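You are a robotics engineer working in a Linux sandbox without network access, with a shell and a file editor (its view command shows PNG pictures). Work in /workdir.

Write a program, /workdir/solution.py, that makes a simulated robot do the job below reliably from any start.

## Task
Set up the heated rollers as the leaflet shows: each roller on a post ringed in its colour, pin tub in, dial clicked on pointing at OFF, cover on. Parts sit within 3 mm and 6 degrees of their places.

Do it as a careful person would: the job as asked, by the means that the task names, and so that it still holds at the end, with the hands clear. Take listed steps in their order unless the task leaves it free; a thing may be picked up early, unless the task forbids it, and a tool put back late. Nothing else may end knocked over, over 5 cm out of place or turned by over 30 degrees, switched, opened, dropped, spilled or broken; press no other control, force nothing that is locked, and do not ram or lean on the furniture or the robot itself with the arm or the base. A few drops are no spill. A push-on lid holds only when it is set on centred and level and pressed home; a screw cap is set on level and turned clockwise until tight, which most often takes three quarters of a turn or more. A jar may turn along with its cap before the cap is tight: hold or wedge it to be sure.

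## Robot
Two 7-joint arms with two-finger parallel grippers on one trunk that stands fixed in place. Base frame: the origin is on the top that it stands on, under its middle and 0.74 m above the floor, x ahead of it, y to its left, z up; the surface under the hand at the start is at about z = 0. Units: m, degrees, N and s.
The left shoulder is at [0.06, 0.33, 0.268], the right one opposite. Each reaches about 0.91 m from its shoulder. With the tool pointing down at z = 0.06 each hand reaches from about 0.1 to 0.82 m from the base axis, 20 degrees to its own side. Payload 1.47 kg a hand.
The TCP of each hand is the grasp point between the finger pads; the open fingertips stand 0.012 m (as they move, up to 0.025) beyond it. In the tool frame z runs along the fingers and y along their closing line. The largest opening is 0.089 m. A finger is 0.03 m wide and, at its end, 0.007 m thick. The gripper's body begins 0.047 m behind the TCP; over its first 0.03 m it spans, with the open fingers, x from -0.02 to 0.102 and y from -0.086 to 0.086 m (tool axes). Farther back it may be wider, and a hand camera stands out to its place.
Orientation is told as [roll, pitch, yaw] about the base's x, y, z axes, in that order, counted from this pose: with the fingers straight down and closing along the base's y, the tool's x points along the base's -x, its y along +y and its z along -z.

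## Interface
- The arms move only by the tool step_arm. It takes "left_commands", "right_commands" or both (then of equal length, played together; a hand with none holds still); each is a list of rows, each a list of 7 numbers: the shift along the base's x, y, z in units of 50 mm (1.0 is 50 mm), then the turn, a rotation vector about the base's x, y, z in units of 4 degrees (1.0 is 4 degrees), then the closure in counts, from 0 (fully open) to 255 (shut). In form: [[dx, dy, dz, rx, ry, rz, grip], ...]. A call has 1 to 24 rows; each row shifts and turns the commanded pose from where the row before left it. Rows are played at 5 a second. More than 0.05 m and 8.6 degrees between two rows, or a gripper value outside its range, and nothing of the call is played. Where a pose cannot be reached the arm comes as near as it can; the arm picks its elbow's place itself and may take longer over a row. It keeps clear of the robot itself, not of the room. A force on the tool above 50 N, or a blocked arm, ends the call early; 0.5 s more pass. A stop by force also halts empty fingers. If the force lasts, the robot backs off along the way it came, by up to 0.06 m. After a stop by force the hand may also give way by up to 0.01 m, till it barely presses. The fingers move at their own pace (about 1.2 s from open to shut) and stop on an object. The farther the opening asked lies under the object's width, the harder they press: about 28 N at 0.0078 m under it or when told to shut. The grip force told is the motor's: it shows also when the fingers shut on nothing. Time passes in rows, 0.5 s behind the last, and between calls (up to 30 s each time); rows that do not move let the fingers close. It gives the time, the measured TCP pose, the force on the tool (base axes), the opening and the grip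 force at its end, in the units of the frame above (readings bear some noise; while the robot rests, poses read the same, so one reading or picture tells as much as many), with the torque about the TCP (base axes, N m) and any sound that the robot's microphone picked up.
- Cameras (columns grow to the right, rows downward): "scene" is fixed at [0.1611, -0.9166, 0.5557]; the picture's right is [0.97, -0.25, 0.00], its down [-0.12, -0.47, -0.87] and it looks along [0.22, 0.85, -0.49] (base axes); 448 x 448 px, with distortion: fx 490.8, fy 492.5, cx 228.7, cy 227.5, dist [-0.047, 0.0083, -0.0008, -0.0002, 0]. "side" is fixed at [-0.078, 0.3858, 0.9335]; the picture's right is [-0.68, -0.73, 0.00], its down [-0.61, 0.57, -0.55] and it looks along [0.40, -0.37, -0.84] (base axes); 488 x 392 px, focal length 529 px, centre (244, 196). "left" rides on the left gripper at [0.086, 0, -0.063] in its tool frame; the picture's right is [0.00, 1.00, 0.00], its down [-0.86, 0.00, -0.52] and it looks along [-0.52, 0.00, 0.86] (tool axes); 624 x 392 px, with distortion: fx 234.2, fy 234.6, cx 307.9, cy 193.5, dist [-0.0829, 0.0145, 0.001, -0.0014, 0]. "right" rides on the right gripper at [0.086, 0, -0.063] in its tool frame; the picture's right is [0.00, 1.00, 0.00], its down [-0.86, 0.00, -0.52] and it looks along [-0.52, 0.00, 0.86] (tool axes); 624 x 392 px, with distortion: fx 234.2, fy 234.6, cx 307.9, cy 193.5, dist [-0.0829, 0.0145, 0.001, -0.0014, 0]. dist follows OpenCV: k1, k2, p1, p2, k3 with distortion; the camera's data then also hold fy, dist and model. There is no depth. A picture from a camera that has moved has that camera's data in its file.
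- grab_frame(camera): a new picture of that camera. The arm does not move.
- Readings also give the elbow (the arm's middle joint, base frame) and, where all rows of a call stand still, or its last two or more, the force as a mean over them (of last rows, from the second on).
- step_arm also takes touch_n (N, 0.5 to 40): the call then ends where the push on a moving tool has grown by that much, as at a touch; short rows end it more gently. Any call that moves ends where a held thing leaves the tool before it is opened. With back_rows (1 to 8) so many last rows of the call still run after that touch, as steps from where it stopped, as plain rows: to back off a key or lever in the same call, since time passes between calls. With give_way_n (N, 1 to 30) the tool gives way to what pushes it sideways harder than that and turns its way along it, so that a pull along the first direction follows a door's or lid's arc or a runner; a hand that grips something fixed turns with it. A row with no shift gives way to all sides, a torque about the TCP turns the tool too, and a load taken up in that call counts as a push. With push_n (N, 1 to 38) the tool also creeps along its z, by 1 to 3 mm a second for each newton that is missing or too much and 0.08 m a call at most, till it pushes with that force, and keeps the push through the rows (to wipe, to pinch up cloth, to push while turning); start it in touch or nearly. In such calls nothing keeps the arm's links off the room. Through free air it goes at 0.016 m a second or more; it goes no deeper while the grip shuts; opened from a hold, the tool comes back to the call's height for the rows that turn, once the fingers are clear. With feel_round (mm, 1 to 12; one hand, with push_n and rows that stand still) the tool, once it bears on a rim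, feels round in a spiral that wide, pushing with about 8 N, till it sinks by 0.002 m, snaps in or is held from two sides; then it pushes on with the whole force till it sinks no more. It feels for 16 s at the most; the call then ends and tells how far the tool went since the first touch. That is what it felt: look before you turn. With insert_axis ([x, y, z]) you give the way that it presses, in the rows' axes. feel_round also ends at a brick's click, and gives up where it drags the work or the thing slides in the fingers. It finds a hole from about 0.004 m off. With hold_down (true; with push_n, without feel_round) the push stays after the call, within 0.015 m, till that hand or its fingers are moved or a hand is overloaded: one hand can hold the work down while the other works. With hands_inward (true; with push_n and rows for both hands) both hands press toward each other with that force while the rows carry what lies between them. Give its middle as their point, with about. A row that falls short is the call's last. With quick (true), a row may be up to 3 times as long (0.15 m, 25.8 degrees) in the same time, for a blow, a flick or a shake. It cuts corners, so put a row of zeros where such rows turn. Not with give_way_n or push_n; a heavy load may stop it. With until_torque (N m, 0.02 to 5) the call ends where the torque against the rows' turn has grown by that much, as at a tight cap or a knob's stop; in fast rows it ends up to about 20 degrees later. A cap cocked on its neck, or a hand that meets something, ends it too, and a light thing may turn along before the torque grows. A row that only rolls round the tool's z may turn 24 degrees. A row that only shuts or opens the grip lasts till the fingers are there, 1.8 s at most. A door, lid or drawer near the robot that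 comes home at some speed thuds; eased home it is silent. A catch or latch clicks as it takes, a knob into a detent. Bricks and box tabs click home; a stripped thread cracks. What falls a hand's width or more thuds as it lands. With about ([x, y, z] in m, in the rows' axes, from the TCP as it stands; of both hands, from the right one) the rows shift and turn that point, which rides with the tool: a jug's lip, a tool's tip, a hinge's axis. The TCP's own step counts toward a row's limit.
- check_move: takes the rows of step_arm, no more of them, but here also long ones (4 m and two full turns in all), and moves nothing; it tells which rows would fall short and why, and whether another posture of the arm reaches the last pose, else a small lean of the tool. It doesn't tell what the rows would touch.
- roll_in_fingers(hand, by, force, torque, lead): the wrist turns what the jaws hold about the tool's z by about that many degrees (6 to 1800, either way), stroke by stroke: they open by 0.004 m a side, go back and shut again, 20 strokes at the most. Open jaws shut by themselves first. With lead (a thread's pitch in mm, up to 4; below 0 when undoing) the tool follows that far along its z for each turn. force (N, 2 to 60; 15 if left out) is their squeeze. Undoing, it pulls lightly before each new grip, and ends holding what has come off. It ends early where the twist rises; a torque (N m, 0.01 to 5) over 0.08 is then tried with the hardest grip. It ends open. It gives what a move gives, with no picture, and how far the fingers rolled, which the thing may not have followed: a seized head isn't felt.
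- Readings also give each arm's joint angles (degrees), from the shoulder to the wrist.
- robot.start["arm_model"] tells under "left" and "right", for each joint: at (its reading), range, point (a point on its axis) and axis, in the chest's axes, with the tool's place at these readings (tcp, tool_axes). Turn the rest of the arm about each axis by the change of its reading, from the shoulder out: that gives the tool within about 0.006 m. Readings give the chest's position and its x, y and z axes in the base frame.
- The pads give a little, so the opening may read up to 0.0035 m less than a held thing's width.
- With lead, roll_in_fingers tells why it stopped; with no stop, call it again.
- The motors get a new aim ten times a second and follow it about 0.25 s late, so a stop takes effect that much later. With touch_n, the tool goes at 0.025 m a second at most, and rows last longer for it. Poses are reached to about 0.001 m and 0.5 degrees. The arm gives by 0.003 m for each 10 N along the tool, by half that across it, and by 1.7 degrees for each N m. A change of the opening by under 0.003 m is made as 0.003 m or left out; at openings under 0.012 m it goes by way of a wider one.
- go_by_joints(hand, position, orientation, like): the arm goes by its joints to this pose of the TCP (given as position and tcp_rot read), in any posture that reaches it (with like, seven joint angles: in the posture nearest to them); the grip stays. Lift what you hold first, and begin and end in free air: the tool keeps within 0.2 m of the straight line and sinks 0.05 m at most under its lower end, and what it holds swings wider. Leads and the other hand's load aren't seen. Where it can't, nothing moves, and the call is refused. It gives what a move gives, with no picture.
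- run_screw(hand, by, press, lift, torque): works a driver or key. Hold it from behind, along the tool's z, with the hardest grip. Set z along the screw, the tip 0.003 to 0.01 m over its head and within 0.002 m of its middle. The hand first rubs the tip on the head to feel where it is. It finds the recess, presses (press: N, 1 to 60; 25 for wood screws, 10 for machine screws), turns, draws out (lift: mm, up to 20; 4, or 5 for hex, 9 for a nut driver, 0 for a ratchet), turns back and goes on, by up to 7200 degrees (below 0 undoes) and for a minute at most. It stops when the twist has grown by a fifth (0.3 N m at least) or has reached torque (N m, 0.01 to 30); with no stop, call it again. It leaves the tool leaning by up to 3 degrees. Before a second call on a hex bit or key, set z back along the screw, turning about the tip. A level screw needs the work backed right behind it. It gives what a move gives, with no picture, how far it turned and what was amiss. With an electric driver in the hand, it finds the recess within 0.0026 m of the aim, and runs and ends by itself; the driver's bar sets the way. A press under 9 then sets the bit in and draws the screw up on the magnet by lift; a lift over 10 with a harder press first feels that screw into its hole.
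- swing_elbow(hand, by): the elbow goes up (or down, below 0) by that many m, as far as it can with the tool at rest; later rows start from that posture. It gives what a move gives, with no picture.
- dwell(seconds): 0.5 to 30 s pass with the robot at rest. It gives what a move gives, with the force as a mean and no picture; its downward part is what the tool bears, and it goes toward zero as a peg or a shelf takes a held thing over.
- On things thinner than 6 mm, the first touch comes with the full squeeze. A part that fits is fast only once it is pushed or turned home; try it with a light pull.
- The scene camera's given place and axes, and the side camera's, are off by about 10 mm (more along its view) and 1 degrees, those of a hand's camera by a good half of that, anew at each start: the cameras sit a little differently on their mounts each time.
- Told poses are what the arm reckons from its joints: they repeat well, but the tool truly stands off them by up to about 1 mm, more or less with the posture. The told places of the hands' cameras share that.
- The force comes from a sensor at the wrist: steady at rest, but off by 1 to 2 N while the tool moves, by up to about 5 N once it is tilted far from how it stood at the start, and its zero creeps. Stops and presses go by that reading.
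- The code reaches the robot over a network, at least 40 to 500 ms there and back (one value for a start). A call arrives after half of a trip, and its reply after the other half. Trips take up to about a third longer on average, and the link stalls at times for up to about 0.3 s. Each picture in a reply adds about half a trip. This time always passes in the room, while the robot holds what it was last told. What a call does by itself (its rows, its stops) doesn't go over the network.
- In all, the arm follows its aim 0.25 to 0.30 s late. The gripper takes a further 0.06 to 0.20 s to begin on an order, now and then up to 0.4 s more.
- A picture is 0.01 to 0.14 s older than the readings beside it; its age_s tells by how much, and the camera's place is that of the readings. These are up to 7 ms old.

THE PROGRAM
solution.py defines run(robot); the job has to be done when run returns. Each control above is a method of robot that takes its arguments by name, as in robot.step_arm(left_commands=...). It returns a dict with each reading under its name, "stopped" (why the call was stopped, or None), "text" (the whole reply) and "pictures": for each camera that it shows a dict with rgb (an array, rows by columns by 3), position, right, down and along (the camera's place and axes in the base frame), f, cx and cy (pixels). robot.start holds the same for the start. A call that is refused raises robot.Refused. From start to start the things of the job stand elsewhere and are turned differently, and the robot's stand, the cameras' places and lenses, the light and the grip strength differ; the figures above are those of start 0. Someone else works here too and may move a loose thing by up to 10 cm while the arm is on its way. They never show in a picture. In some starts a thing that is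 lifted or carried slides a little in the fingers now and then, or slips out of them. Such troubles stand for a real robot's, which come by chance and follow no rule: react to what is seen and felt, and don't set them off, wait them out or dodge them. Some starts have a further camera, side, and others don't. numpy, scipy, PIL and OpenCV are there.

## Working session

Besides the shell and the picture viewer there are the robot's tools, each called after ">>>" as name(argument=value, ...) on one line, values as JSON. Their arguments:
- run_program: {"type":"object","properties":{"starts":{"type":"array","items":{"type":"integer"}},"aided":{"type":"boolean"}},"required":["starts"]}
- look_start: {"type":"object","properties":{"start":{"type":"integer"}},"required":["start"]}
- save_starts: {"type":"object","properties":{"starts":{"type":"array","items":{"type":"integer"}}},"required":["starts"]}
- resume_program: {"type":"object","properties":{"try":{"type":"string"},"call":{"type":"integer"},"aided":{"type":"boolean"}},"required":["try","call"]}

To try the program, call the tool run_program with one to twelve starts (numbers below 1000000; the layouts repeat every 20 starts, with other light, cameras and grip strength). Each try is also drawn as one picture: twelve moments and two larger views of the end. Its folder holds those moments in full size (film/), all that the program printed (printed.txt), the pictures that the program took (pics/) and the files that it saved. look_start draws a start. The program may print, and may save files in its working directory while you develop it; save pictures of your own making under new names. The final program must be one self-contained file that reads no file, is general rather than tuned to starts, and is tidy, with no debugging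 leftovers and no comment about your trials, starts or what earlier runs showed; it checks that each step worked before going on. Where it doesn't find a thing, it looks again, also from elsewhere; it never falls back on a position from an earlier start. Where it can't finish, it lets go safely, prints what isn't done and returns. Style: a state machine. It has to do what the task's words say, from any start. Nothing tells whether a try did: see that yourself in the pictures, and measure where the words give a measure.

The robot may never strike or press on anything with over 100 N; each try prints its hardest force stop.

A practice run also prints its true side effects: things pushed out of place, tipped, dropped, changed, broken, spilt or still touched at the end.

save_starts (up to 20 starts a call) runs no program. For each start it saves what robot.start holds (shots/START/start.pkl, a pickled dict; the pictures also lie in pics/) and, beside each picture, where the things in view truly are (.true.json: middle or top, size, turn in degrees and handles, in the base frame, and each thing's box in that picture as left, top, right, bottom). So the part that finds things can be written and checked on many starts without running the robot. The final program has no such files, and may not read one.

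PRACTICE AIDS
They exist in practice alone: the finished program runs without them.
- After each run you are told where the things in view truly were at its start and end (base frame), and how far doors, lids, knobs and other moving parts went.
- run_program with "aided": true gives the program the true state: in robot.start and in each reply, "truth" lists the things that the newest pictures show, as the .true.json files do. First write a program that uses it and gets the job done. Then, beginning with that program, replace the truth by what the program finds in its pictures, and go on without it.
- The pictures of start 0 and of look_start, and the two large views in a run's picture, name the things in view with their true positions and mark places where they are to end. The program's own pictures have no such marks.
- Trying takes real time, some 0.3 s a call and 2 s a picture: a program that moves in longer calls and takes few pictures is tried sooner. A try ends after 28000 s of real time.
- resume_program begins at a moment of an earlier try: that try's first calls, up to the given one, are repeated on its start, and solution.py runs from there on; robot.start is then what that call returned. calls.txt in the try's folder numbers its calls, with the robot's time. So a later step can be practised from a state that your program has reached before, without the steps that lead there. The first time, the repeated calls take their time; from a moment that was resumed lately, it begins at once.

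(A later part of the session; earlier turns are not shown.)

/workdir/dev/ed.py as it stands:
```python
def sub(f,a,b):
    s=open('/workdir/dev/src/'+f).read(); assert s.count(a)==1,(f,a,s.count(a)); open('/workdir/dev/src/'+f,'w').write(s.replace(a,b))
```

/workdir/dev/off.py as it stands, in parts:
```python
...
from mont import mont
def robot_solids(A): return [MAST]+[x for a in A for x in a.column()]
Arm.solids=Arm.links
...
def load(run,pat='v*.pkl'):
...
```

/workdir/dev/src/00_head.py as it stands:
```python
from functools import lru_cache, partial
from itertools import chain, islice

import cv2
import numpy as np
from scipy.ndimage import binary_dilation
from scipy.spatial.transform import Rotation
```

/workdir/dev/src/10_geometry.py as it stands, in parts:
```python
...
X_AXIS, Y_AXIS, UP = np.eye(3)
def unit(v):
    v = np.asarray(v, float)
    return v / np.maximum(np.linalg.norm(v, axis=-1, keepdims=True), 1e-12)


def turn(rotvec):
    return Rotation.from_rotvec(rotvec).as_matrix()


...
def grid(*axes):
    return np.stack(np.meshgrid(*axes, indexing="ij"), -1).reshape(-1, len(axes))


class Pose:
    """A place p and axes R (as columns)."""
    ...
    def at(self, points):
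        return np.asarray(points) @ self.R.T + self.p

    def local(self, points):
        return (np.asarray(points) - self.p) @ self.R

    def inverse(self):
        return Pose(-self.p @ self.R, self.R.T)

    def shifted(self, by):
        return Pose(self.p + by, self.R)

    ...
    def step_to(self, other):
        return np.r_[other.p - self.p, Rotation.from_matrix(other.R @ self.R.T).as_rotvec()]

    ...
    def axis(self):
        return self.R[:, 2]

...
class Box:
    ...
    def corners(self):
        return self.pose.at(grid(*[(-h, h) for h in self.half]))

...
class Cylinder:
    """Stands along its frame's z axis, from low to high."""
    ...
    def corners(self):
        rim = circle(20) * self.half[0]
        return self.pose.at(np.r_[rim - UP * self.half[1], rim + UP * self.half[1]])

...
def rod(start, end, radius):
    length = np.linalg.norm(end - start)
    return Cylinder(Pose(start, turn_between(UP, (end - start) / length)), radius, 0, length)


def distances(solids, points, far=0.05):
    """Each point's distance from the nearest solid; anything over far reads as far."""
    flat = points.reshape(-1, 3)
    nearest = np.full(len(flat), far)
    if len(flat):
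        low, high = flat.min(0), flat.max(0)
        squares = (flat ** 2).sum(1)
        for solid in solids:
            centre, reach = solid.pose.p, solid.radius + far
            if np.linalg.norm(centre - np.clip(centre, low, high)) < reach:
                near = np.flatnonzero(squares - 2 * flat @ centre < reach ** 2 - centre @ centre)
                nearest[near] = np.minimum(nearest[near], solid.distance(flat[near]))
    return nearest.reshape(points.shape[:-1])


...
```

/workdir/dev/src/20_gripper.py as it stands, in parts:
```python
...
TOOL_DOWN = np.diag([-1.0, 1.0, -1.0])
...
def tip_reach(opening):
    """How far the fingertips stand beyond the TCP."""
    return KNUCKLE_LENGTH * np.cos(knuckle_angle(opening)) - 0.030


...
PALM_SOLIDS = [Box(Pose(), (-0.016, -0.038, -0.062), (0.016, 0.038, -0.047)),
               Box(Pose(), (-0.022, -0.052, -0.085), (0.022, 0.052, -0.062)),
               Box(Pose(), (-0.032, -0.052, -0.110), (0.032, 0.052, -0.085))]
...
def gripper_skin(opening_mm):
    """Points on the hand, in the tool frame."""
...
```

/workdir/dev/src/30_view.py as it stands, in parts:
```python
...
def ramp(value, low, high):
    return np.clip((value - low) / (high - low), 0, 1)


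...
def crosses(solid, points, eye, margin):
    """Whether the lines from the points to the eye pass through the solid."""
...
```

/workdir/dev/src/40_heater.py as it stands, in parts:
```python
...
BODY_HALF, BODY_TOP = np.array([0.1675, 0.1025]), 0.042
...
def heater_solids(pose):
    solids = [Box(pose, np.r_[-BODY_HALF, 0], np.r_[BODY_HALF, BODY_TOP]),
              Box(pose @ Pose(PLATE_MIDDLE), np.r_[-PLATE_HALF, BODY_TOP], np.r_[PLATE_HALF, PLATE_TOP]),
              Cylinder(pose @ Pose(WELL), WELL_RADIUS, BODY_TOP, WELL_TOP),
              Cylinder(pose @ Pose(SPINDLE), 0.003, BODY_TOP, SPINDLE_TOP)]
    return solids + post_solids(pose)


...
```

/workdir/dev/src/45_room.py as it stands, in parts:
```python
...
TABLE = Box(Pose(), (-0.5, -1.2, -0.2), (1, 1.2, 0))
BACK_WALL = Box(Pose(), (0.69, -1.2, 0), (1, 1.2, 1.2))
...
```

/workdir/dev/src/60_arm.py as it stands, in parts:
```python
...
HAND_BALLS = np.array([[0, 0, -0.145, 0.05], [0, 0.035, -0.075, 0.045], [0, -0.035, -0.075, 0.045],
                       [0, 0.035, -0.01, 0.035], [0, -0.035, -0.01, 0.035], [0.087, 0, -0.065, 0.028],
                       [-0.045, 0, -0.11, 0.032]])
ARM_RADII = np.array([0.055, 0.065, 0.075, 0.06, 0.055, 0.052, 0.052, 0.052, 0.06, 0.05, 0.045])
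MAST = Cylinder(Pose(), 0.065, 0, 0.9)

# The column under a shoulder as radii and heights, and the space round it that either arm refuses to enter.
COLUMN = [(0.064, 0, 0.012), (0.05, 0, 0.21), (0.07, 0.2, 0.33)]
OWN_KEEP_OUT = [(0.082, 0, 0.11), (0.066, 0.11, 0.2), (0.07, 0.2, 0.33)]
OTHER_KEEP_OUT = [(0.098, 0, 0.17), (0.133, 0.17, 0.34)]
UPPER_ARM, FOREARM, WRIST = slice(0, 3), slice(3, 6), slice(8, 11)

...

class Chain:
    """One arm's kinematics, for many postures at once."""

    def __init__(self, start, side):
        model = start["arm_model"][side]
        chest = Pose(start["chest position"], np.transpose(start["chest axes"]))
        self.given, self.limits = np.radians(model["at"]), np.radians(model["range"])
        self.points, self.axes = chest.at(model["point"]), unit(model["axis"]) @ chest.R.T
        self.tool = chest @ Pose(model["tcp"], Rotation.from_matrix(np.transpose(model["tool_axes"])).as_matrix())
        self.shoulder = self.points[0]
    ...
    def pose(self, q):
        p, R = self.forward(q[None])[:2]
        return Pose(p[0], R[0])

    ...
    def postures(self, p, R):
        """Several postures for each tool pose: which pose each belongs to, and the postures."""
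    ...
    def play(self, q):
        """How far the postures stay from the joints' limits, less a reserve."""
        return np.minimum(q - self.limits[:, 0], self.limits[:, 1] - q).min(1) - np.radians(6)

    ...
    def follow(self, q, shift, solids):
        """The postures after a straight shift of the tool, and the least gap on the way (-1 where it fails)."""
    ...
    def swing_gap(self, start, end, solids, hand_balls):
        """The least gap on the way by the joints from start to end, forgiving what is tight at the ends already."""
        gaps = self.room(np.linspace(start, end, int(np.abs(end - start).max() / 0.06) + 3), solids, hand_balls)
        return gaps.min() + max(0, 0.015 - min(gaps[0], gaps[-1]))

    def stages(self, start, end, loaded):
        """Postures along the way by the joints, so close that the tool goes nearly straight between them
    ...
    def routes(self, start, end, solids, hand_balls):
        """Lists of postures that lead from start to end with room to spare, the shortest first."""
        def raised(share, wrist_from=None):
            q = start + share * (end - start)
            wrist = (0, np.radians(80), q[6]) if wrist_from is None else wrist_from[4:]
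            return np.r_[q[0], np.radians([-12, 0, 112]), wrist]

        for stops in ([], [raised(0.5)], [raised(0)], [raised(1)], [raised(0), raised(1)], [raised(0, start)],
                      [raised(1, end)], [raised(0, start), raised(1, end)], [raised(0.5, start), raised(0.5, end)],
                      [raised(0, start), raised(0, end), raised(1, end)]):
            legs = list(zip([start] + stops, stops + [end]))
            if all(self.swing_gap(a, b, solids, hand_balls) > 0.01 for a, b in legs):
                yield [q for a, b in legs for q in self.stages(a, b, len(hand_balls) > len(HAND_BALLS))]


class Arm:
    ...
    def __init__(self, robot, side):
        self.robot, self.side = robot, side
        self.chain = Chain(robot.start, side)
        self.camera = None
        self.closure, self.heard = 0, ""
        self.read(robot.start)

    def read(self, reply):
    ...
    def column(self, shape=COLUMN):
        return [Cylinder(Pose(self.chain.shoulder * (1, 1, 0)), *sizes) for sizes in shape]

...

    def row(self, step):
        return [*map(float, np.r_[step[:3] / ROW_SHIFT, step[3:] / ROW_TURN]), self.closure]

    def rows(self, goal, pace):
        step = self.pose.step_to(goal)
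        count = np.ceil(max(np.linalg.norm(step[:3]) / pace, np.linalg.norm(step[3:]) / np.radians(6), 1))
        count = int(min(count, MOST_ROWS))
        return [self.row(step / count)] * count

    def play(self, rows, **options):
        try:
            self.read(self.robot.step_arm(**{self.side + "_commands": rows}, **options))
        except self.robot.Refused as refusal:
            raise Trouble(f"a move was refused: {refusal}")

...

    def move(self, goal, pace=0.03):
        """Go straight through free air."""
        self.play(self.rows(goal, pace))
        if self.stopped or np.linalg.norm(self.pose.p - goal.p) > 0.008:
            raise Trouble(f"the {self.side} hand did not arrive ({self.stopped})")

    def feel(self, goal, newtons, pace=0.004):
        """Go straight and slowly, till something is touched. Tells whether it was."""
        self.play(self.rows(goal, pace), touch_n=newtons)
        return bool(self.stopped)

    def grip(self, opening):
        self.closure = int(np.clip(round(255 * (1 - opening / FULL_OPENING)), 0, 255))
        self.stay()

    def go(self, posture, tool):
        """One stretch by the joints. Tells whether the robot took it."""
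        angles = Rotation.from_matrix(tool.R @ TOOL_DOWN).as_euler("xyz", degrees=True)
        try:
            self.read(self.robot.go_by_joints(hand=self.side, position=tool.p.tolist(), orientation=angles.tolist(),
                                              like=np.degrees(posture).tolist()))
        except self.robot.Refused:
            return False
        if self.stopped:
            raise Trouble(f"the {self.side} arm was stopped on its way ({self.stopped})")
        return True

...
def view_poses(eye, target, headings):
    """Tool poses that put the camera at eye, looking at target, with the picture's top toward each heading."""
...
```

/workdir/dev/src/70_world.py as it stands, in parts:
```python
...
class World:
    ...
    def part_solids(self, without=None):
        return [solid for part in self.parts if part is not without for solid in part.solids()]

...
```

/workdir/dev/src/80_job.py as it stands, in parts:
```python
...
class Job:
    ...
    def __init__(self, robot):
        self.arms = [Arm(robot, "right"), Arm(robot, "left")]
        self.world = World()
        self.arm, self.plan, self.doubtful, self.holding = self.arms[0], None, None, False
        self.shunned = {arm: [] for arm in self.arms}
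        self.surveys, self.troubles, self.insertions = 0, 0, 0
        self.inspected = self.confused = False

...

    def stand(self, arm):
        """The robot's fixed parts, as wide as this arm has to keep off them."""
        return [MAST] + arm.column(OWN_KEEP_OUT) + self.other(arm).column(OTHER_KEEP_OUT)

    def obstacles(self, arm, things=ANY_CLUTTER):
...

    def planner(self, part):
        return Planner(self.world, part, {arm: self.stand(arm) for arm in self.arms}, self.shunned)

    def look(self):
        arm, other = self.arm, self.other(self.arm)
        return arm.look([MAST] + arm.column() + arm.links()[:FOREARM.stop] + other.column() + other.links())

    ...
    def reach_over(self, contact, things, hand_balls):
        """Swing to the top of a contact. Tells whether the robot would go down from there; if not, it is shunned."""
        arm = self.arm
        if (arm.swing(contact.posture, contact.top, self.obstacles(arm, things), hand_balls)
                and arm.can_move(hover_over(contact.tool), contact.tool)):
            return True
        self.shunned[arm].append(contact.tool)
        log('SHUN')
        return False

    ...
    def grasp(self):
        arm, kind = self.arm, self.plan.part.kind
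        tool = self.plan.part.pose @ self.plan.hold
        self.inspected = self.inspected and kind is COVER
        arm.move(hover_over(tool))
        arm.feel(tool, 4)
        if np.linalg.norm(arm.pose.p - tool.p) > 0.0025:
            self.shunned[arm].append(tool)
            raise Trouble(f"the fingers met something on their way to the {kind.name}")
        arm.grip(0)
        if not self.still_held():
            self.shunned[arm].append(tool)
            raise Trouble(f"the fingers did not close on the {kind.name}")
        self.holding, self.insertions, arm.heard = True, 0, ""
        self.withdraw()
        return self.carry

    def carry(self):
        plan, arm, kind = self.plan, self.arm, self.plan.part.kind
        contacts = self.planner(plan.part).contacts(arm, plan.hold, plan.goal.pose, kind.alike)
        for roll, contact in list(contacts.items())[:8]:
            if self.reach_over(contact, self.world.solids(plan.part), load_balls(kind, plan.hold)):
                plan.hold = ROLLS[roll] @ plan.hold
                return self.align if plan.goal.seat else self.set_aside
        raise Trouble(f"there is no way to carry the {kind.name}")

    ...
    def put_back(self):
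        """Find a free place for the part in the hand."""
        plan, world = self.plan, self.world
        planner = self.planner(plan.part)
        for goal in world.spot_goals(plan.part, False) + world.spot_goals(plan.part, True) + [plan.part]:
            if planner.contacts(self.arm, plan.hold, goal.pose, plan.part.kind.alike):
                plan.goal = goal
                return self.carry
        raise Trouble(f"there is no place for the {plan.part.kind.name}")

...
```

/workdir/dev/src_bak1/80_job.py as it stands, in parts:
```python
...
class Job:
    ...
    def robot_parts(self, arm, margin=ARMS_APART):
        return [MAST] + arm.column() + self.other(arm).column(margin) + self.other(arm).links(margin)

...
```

View /workdir/view/a.png

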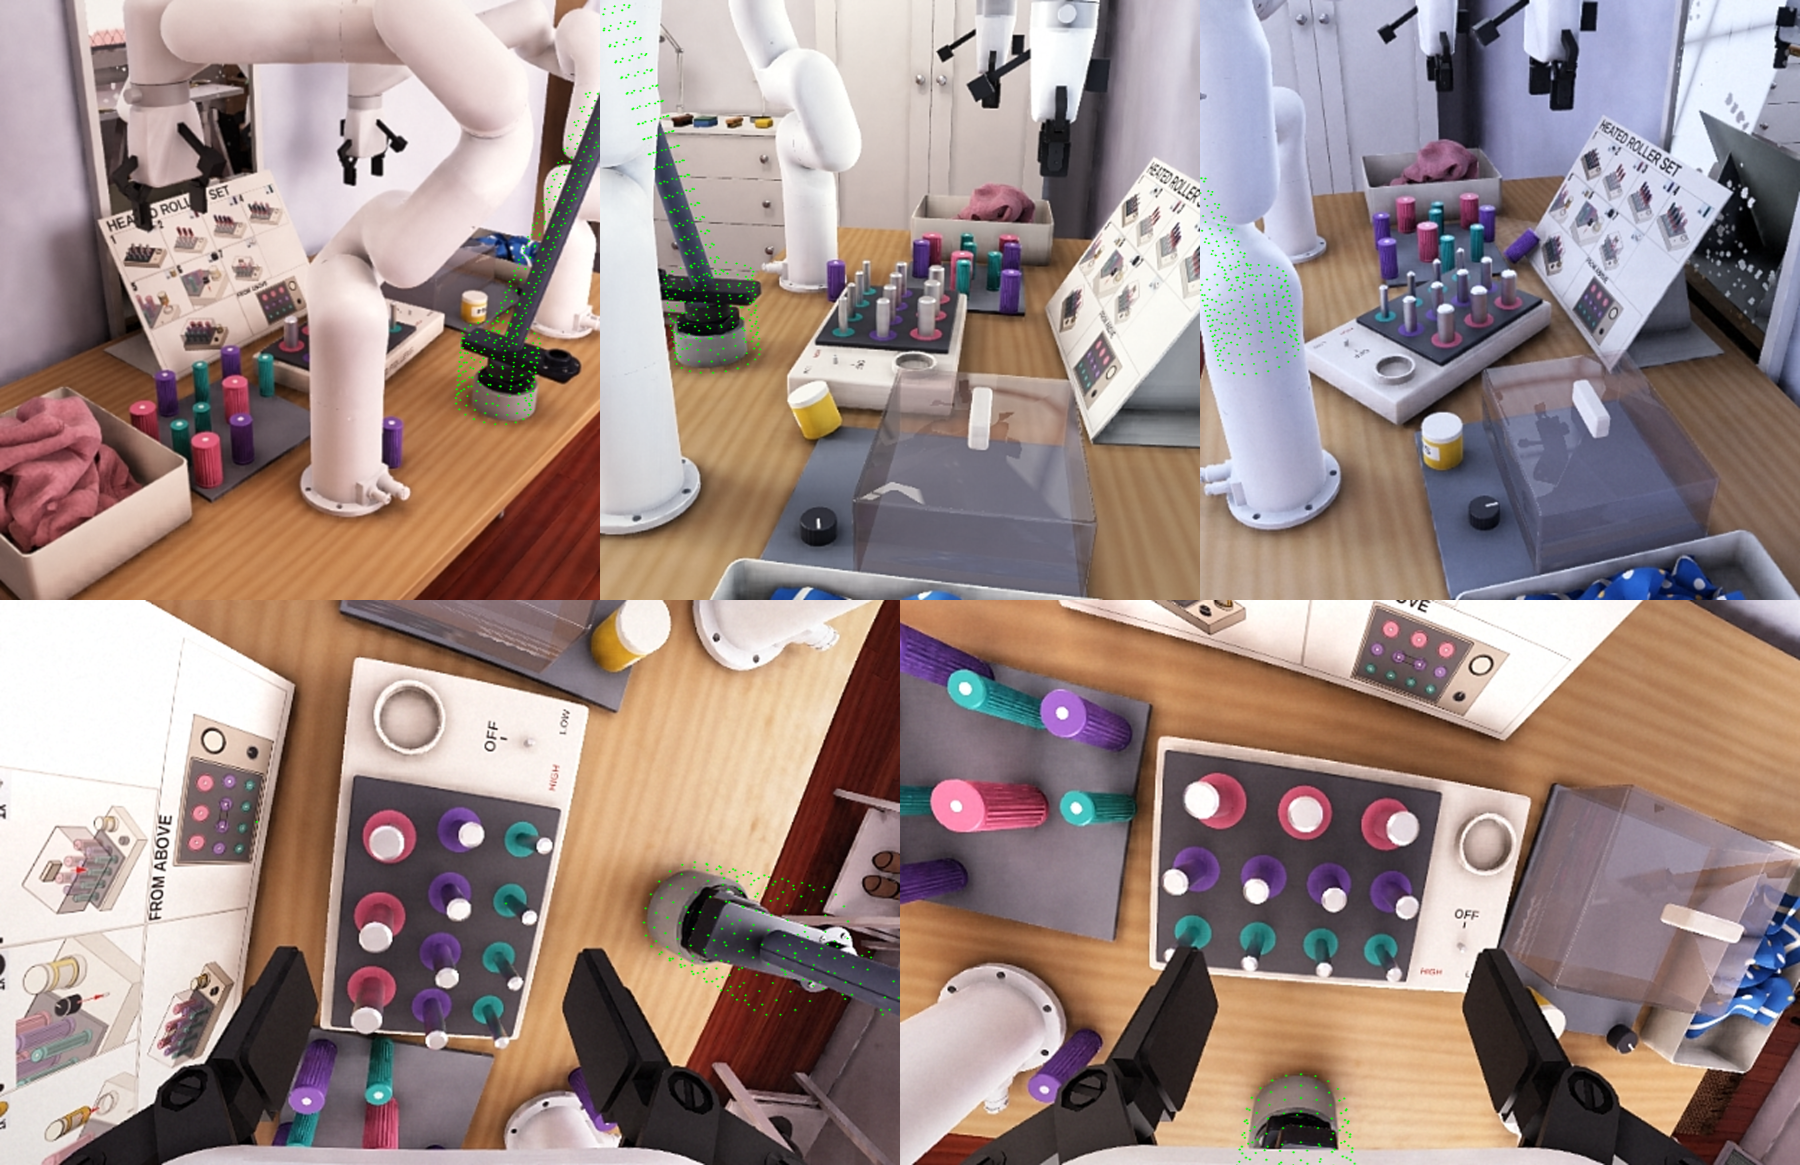

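```bash
cd /workdir/dev; cp -r src src_bak3; cat > e1.py <<'E'
from ed import sub
sub('10_geometry.py','nearest = np.full(len(flat), far)','nearest = np.full(len(flat), far, float)')
sub('60_arm.py','''MAST = Cylinder(Pose(), 0.065, 0, 0.9)
''','''MAST = [Cylinder(Pose(), 0.065, 0, 0.12), rod(0.12 * UP, np.array([-0.11, 0, 0.5]), 0.03),
        Cylinder(Pose(-0.05 * X_AXIS), 0.11, 0.5, 0.9)]
''')
sub('60_arm.py','''# The column under a shoulder as radii and heights, and the space round it that either arm refuses to enter.
COLUMN = [(0.064, 0, 0.012), (0.05, 0, 0.21), (0.07, 0.2, 0.33)]
OWN_KEEP_OUT = [(0.082, 0, 0.11), (0.066, 0.11, 0.2), (0.07, 0.2, 0.33)]
OTHER_KEEP_OUT = [(0.098, 0, 0.17), (0.133, 0.17, 0.34)]
''','''# The column under a shoulder as radii and heights; the space round it that its own arm and the other arm
# may refuse to enter; and the space that neither enters at all.
LEFT_COLUMN_FOOT = np.array([0.06, 0.33, 0])
COLUMN = [(0.064, 0, 0.012), (0.05, 0, 0.21), (0.07, 0.2, 0.33)]
OWN_KEEP_OUT = [(0.082, 0, 0.11), (0.066, 0.11, 0.2), (0.07, 0.2, 0.33)]
OTHER_KEEP_OUT = [(0.082, 0, 0.17), (0.133, 0.17, 0.34)]
LEAST_KEEP_OUT = [(0.062, 0, 0.2), (0.07, 0.2, 0.33)]
''')
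sub('60_arm.py','''        self.play(self.rows(goal, pace), touch_n=newtons)
        return bool(self.stopped)
''','''        self.play(self.rows(goal, pace), touch_n=newtons)
        held_back = not self.stopped and np.linalg.norm(self.pose.p - goal.p) > 0.002
        if held_back:
            self.play([self.row(goal.step_to(self.pose))])
        return held_back or bool(self.stopped)
''')
sub('60_arm.py','''    def move(self, goal, pace=0.03):''','''    def can_reach(self, tool):
        """Whether the robot knows any posture for this tool pose."""
        reply = self.robot.check_move(**{self.side + "_commands": [self.row(self.pose.step_to(tool))]})
        return "no clear posture" not in reply["text"]

    def move(self, goal, pace=0.03):''')
sub('60_arm.py','''        angles = Rotation.from_matrix(tool.R @ TOOL_DOWN).as_euler("xyz", degrees=True)
''','''        with warnings.catch_warnings():
            warnings.filterwarnings("ignore", "Gimbal lock")
            angles = Rotation.from_matrix(tool.R @ TOOL_DOWN).as_euler("xyz", degrees=True)
''')
sub('00_head.py','from functools','import warnings\nfrom functools')
sub('80_job.py','return arm.look([MAST] + arm.column()','return arm.look(MAST + arm.column()')
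E
python e1.py; sed -i 's/return \[MAST\]+/return MAST+/' off.py; grep -n "MAST" src/*.py; python - <<'E'
import pickle,glob
d=pickle.load(open('/workdir/runs/016_start7/oracle.pkl','rb')); print(set(x['text'][:600] for x in d if 'another' in x['text']).pop())
E
```

```text
src/60_arm.py:11:MAST = [Cylinder(Pose(), 0.065, 0, 0.12), rod(0.12 * UP, np.array([-0.11, 0, 0.5]), 0.03),
src/80_job.py:41:        return [MAST] + arm.column(OWN_KEEP_OUT) + self.other(arm).column(OTHER_KEEP_OUT)
src/80_job.py:51:        return arm.look(MAST + arm.column() + arm.links()[:FOREARM.stop] + other.column() + other.links())
left hand would fall short: row 1 (row 1: the arm would meet the robot's body; short by 0.262 m and 52.0 degrees; another posture of the arm reaches the last pose)
```

```bash
cd /workdir/dev; cat > src/75_plan.py <<'E'

# ---------------------------------------------------------------- planning

ROLLS = [Pose(R=turn(UP * np.radians(15 * k))) for k in range(24)]
ALL_HEADINGS = np.radians(np.arange(0, 360, 30))
SLACK, HOVER, CLEAR_HEIGHT, CLEAR_OF_COLUMN = 0.010, 0.05, 0.155, 0.21


@lru_cache(maxsize=None)
def holds(kind, lying):
    """The ways to hold such a part to put it down upright or lying, the surest first:
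    each a cost and the tool's pose in the part's frame."""
    tip, found = tip_reach(kind.width), []
    line = np.outer(np.arange(kind.grip_low + 0.0005, kind.height, 0.001), UP)
    body = np.concatenate([solid.skin(0.008) for solid in kind.solids(Pose())])
    best_tilt, best_height = (90, kind.height / 2) if lying else (0, kind.height)
    for tilt in range(-150, 181, 15):
        R = turn(Y_AXIS * np.radians(tilt)) @ TOOL_DOWN
        sine, cosine = np.abs(R[[0, 2], 2])
        # The shallower bites let the pads' corners pass the axis of a lying part and yet stay off the table.
        dips = [kind.radius - 0.0035] * int(sine > 0.4) + [0.0055] * int(sine > 0.8)
        for dip, bite in [(1, 0.010)] + [(dip, (dip - 0.016 * cosine) / sine) for dip in dips]:
            ways = []
            for anchor in line[::-1]:
                hold = Pose(anchor + R[:, 2] * (bite - tip), R)
                x, _, z = hold.local(line).T
                touching = line[(np.abs(x) < 0.013) & (z < tip - 0.002) & (z > tip - 0.038), 2]
                lowest = hold.at(UP * tip)[2] - 0.016 * sine
                if (len(touching) >= 6 and (abs(tilt) >= 90 or lying or lowest > kind.grip_low + 0.003)
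                        and distances(PALM_SOLIDS, hold.local(body)).min() > 0.006):
                    cost = (abs(abs(tilt) - best_tilt) / 30 + 0.7 * (tilt < 0) + 0.1 * max(0, 20 - len(touching))
                            + 20 * max(0, abs(touching.mean() - best_height) - 0.010) + 0.7 * (dip < 0.006))
                    ways.append((cost, hold))
            lower = ways[len(ways) * (5 if lying else 3) // 6:]
            found += sorted(ways, key=lambda way: way[0])[:1] + lower[:len(ways) > 20]
    return sorted(found, key=lambda way: way[0])


def load_balls(kind, hold):
    """The hand's balls together with some that cover the part in it."""
    solid = kind.solids(hold.inverse())[0]
    half = solid.half if isinstance(solid, Box) else solid.half[[0, 0, 1]]
    counts = np.ceil(half / half.min()).astype(int)
    middles = solid.pose.at(grid(*[(2 * np.arange(n) + 1 - n) * h / n for h, n in zip(half, counts)]))
    return np.r_[HAND_BALLS, np.c_[middles, np.full(len(middles), 1.3 * half.min())]]


def from_column(place):
    """The level line from the nearer column's axis to the place."""
    return (place - LEFT_COLUMN_FOOT * (1, np.copysign(1, place[1]), 0)) * (1, 1, 0)


def hover_over(tool):
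    """The tool drawn back from a part: upward, away from a near column, and square to the fingers' closing line."""
    away, across = from_column(tool.p), tool.R[:, 1]
    back = UP + 0.7 * unit(away) * ramp(np.linalg.norm(away), 0.16, 0.10)
    return tool.shifted(HOVER * unit(back - across * (across @ back)))


def raised(tool, kind=None, hold=None):
    """The tool lifted till neither the hand nor the part that it holds can meet the parts on the table,
    and brought forward from a near column."""
    points = [gripper_skin(50)] + [solid.corners() for solid in (kind.solids(hold.inverse()) if kind else [])]
    x, y, _ = from_column(tool.p)
    forward = np.sqrt(CLEAR_OF_COLUMN ** 2 - y ** 2) - x if np.hypot(x, y) < CLEAR_OF_COLUMN else 0
    return tool.shifted([forward, 0, max(0, CLEAR_HEIGHT - tool.at(np.concatenate(points))[:, 2].min())])


def end_view_poses(part, screens):
    """Yields lists of tool poses from which the camera sees an end of the part, the best views first."""
    ends = [(part.pose.at(UP * z), sign * part.pose.axis) for sign, z in ((1, part.kind.height), (-1, 0))]
    for distance, lift in ((0.26, 0.9), (0.33, 0.8), (0.3, 1.4)):
        for end, outward in (end for end in ends if end[1][2] > -0.3):
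            eyes = [end + distance * unit(outward + lift * UP + aside * np.cross(UP, outward)) for aside in (0, 0.5, -0.5)]
            eyes = [eye for eye in eyes if not any(crosses(solid, end[None], eye, 0.004)[0] for solid in screens)]
            if eyes:
                yield [tool for eye in eyes for tool in view_poses(eye, end, ALL_HEADINGS)]


class Contact:
    """The tool's pose where it takes or leaves a part, and the pose and the posture high above it."""

    def __init__(self, tool, top, posture, cost):
        self.tool, self.top, self.posture, self.cost = tool, top, posture, cost


class Plan:
    """An arm takes the part at the contact, with the tool at hold in the part's frame, and brings it to the goal."""

    def __init__(self, part, arm, hold, contact, goal, cost):
        self.part, self.arm, self.hold, self.contact, self.goal, self.cost = part, arm, hold, contact, goal, cost


class Planner:
    """Finds how to move one part among everything else."""

    def __init__(self, world, part, robot_parts, tight):
        """robot_parts tells for each arm what of the robot is in its way.
        If they are drawn tight, the robot is asked about each pose near a column."""
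        self.part, self.kind, self.robot_parts, self.tight = part, part.kind, robot_parts, tight
        self.floor = [TABLE] + world.boards + heater_solids(world.heater)[:1]
        self.solids = world.furnishings + heater_solids(world.heater)[1:] + world.part_solids(part) + [BACK_WALL]
        width = round(self.kind.width * 1000)
        closed = gripper_skin(width)
        self.skin = np.r_[gripper_skin(width + round(SLACK * 1000)), closed[closed[:, 2] > 0.015]]

    def hand_room(self, arm, hold, pose):
        """The least gap round the hand on its way down to the part at this pose;
        -1 if it comes too near the floor or the part would meet something on that way."""
        tool = pose @ hold
        if abs(tool.R[2, 1]) > 0.42 or tool.axis[2] > 0.1 or arm.has_failed(tool):
            return -1
        skin = tool.at(self.skin)
        if distances(self.floor, skin[skin[:, 2] < BODY_TOP + 0.003]).min(initial=1) < 0.0023:
            return -1
        hover = hover_over(tool)
        shifts = np.r_[np.outer((0, 0.4), hover.p - tool.p), np.linspace(hover.p, raised(hover).p, 4) - tool.p]
        gap = 0.012
        for shift in shifts:
            gap = min(gap, distances(self.solids + self.robot_parts[arm], skin + shift, 0.012).min())
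            if gap <= 0:
                return gap
        body = self.kind.solids(pose)[0]
        around = [solid for solid in self.solids + self.floor if body.distance(solid.pose.p) > 0]
        return gap if distances(around, body.skin(0.016) + shifts[1:, None], 0.001).min() > -0.004 else -1

    def contacts(self, arm, hold, pose, rolls):
        """The best contacts, cheapest first, for these rolls of the hold about the part at this pose.
        Their keys are the roll and whether the wrist is flipped, which can't be changed with a load."""
        tools = [pose @ ROLLS[roll] @ hold for roll in rolls]
        gaps = np.array([self.hand_room(arm, ROLLS[roll] @ hold, pose) for roll in rolls])
        usable = np.flatnonzero(gaps > 0.002)
        if not len(usable):
            return {}
        owner, q = arm.chain.postures(np.array([tools[i].p for i in usable]), np.array([tools[i].R for i in usable]))
        if not len(q):
            return {}
        owner = usable[owner]
        hovers = [hover_over(tool) for tool in tools]
        tops = {i: raised(hovers[i], self.kind, hold) for i in usable}
        solids = self.solids + self.robot_parts[arm] + self.floor
        strain = arm.chain.strain(q)
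        q, low_gap = arm.chain.follow(q, np.array([hovers[i].p - tools[i].p for i in owner]), solids)
        q, high_gap = arm.chain.follow(q, np.array([tops[i].p - hovers[i].p for i in owner]), solids)
        gap = np.minimum(low_gap, high_gap)
        cost = (np.maximum(strain, arm.chain.strain(q)) + 2 * (1 - gaps[owner] / 0.012) ** 2 + 2 * ramp(gap, 0.03, 0)
                + 0.1 * np.abs(q - arm.posture).max(1))
        found = {}
        for k in np.argsort(cost):
            i = owner[k]
            if gap[k] > 0.005 and not arm.has_failed(tools[i], q[k]):
                found.setdefault((rolls[i], is_flipped(q[k])), Contact(tools[i], tops[i], q[k], cost[k]))
        return {key: contact for key, contact in found.items() if not self.tight
                or np.linalg.norm(from_column(contact.tool.p)) > CLEAR_OF_COLUMN or arm.can_reach(contact.tool)}

    def leaves(self, arm, hold, goal):
        """The rolls and contacts at which the arm can leave at the goal the part that it holds now."""
        contacts = self.contacts(arm, hold, goal.pose, self.kind.alike)
        return [(roll, contact) for (roll, flipped), contact in contacts.items() if flipped == is_flipped(arm.posture)]

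    def plan(self, arms, goals, most_cost):
        """The best way to take the part and bring it to one of the goals; None if there is none."""
        best = None
        for hold_cost, hold in holds(self.kind, goals[0].pose.tilt > 45) if goals else ():
            if hold_cost + 1.2 > most_cost:
                break
            for arm in arms:
                takes = self.contacts(arm, hold, self.part.pose, self.kind.grips)
                for goal in goals if takes else ():
                    leaves = self.contacts(arm, hold, goal.pose, self.kind.grips)
                    pairs = [(hold_cost + take.cost + leaves[key].cost, roll, flipped)
                             for (roll, flipped), take in takes.items()
                             for key in (((roll + k) % 24, flipped) for k in self.kind.alike) if key in leaves]
                    if pairs and min(pairs)[0] < most_cost:
                        most_cost, roll, flipped = min(pairs)
                        best = Plan(self.part, arm, ROLLS[roll] @ hold, takes[roll, flipped], goal, most_cost)
                        break
                if best and best.cost < hold_cost + 2:
                    break
        return best

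E
cat > e2.py <<'E'
from ed import sub
sub('60_arm.py','''class Chain:
''','''def is_flipped(posture):
    return bool(posture[5] < 0)


class Chain:
''')
sub('60_arm.py','''        for stops in ([], [raised(0.5)]''','''        loaded = len(hand_balls) > len(HAND_BALLS)
        for stops in ([], [raised(0.5)]''')
sub('60_arm.py','''            if all(self.swing_gap(a, b, solids, hand_balls) > 0.01 for a, b in legs):
                yield [q for a, b in legs for q in self.stages(a, b, len(hand_balls) > len(HAND_BALLS))]
''','''            if loaded and any(is_flipped(a) != is_flipped(b) for a, b in legs):
                continue
            if all(self.swing_gap(a, b, solids, hand_balls) > 0.01 for a, b in legs):
                yield [q for a, b in legs for q in self.stages(a, b, loaded)]
''')
sub('60_arm.py','''        self.closure, self.heard = 0, ""
''','''        self.closure, self.heard, self.failures = 0, "", []
''')
sub('60_arm.py','''    def row(self, step):''','''    def shun(self, tool, posture=None):
        """Note that this tool pose has failed: from that posture, or else whatever the posture."""
        self.failures.append((tool, posture))

    def has_failed(self, tool, posture=None):
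        return any((q is None or posture is not None and np.abs(q - posture).max() < 0.7)
                   and np.linalg.norm(tool.step_to(failed) / np.repeat([0.02, 0.4], 3)) < 1 for failed, q in self.failures)

    def row(self, step):''')
J='80_job.py'
sub(J,'''        self.shunned = {arm: [] for arm in self.arms}
''','')
sub(J,'''    def stand(self, arm):
        """The robot's fixed parts, as wide as this arm has to keep off them."""
        return [MAST] + arm.column(OWN_KEEP_OUT) + self.other(arm).column(OTHER_KEEP_OUT)
''','''    def stand(self, arm, tight=False):
        """The robot's fixed parts, as wide as this arm has to keep off them."""
        own, other = [LEAST_KEEP_OUT] * 2 if tight else (OWN_KEEP_OUT, OTHER_KEEP_OUT)
        return MAST + arm.column(own) + self.other(arm).column(other)
''')
sub(J,'''    def planner(self, part):
        return Planner(self.world, part, {arm: self.stand(arm) for arm in self.arms}, self.shunned)
''','''    def planner(self, part, tight=False):
        return Planner(self.world, part, {arm: self.stand(arm, tight) for arm in self.arms}, tight)
''')
sub(J,'''        self.shunned[arm].append(contact.tool)
''','''        arm.shun(contact.tool, contact.posture)
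''')
s=open('src/'+J).read().replace('self.shunned[arm].append(tool)','arm.shun(tool)'); open('src/'+J,'w').write(s)
sub(J,'''        contacts = self.planner(plan.part).contacts(arm, plan.hold, plan.goal.pose, kind.alike)
        for roll, contact in list(contacts.items())[:8]:
''','''        for roll, contact in self.planner(plan.part).leaves(arm, plan.hold, plan.goal)[:8]:
''')
sub(J,'''            if planner.contacts(self.arm, plan.hold, goal.pose, plan.part.kind.alike):''','''            if planner.leaves(self.arm, plan.hold, goal):''')
E
python e2.py; grep -n "shunned\|open_above" src/*.py
```

```text
src/80_job.py:76:        """Swing to the top of a contact. Tells whether the robot would go down from there; if not, it is shunned."""
src/80_job.py:238:            for failed in self.shunned.values():
```

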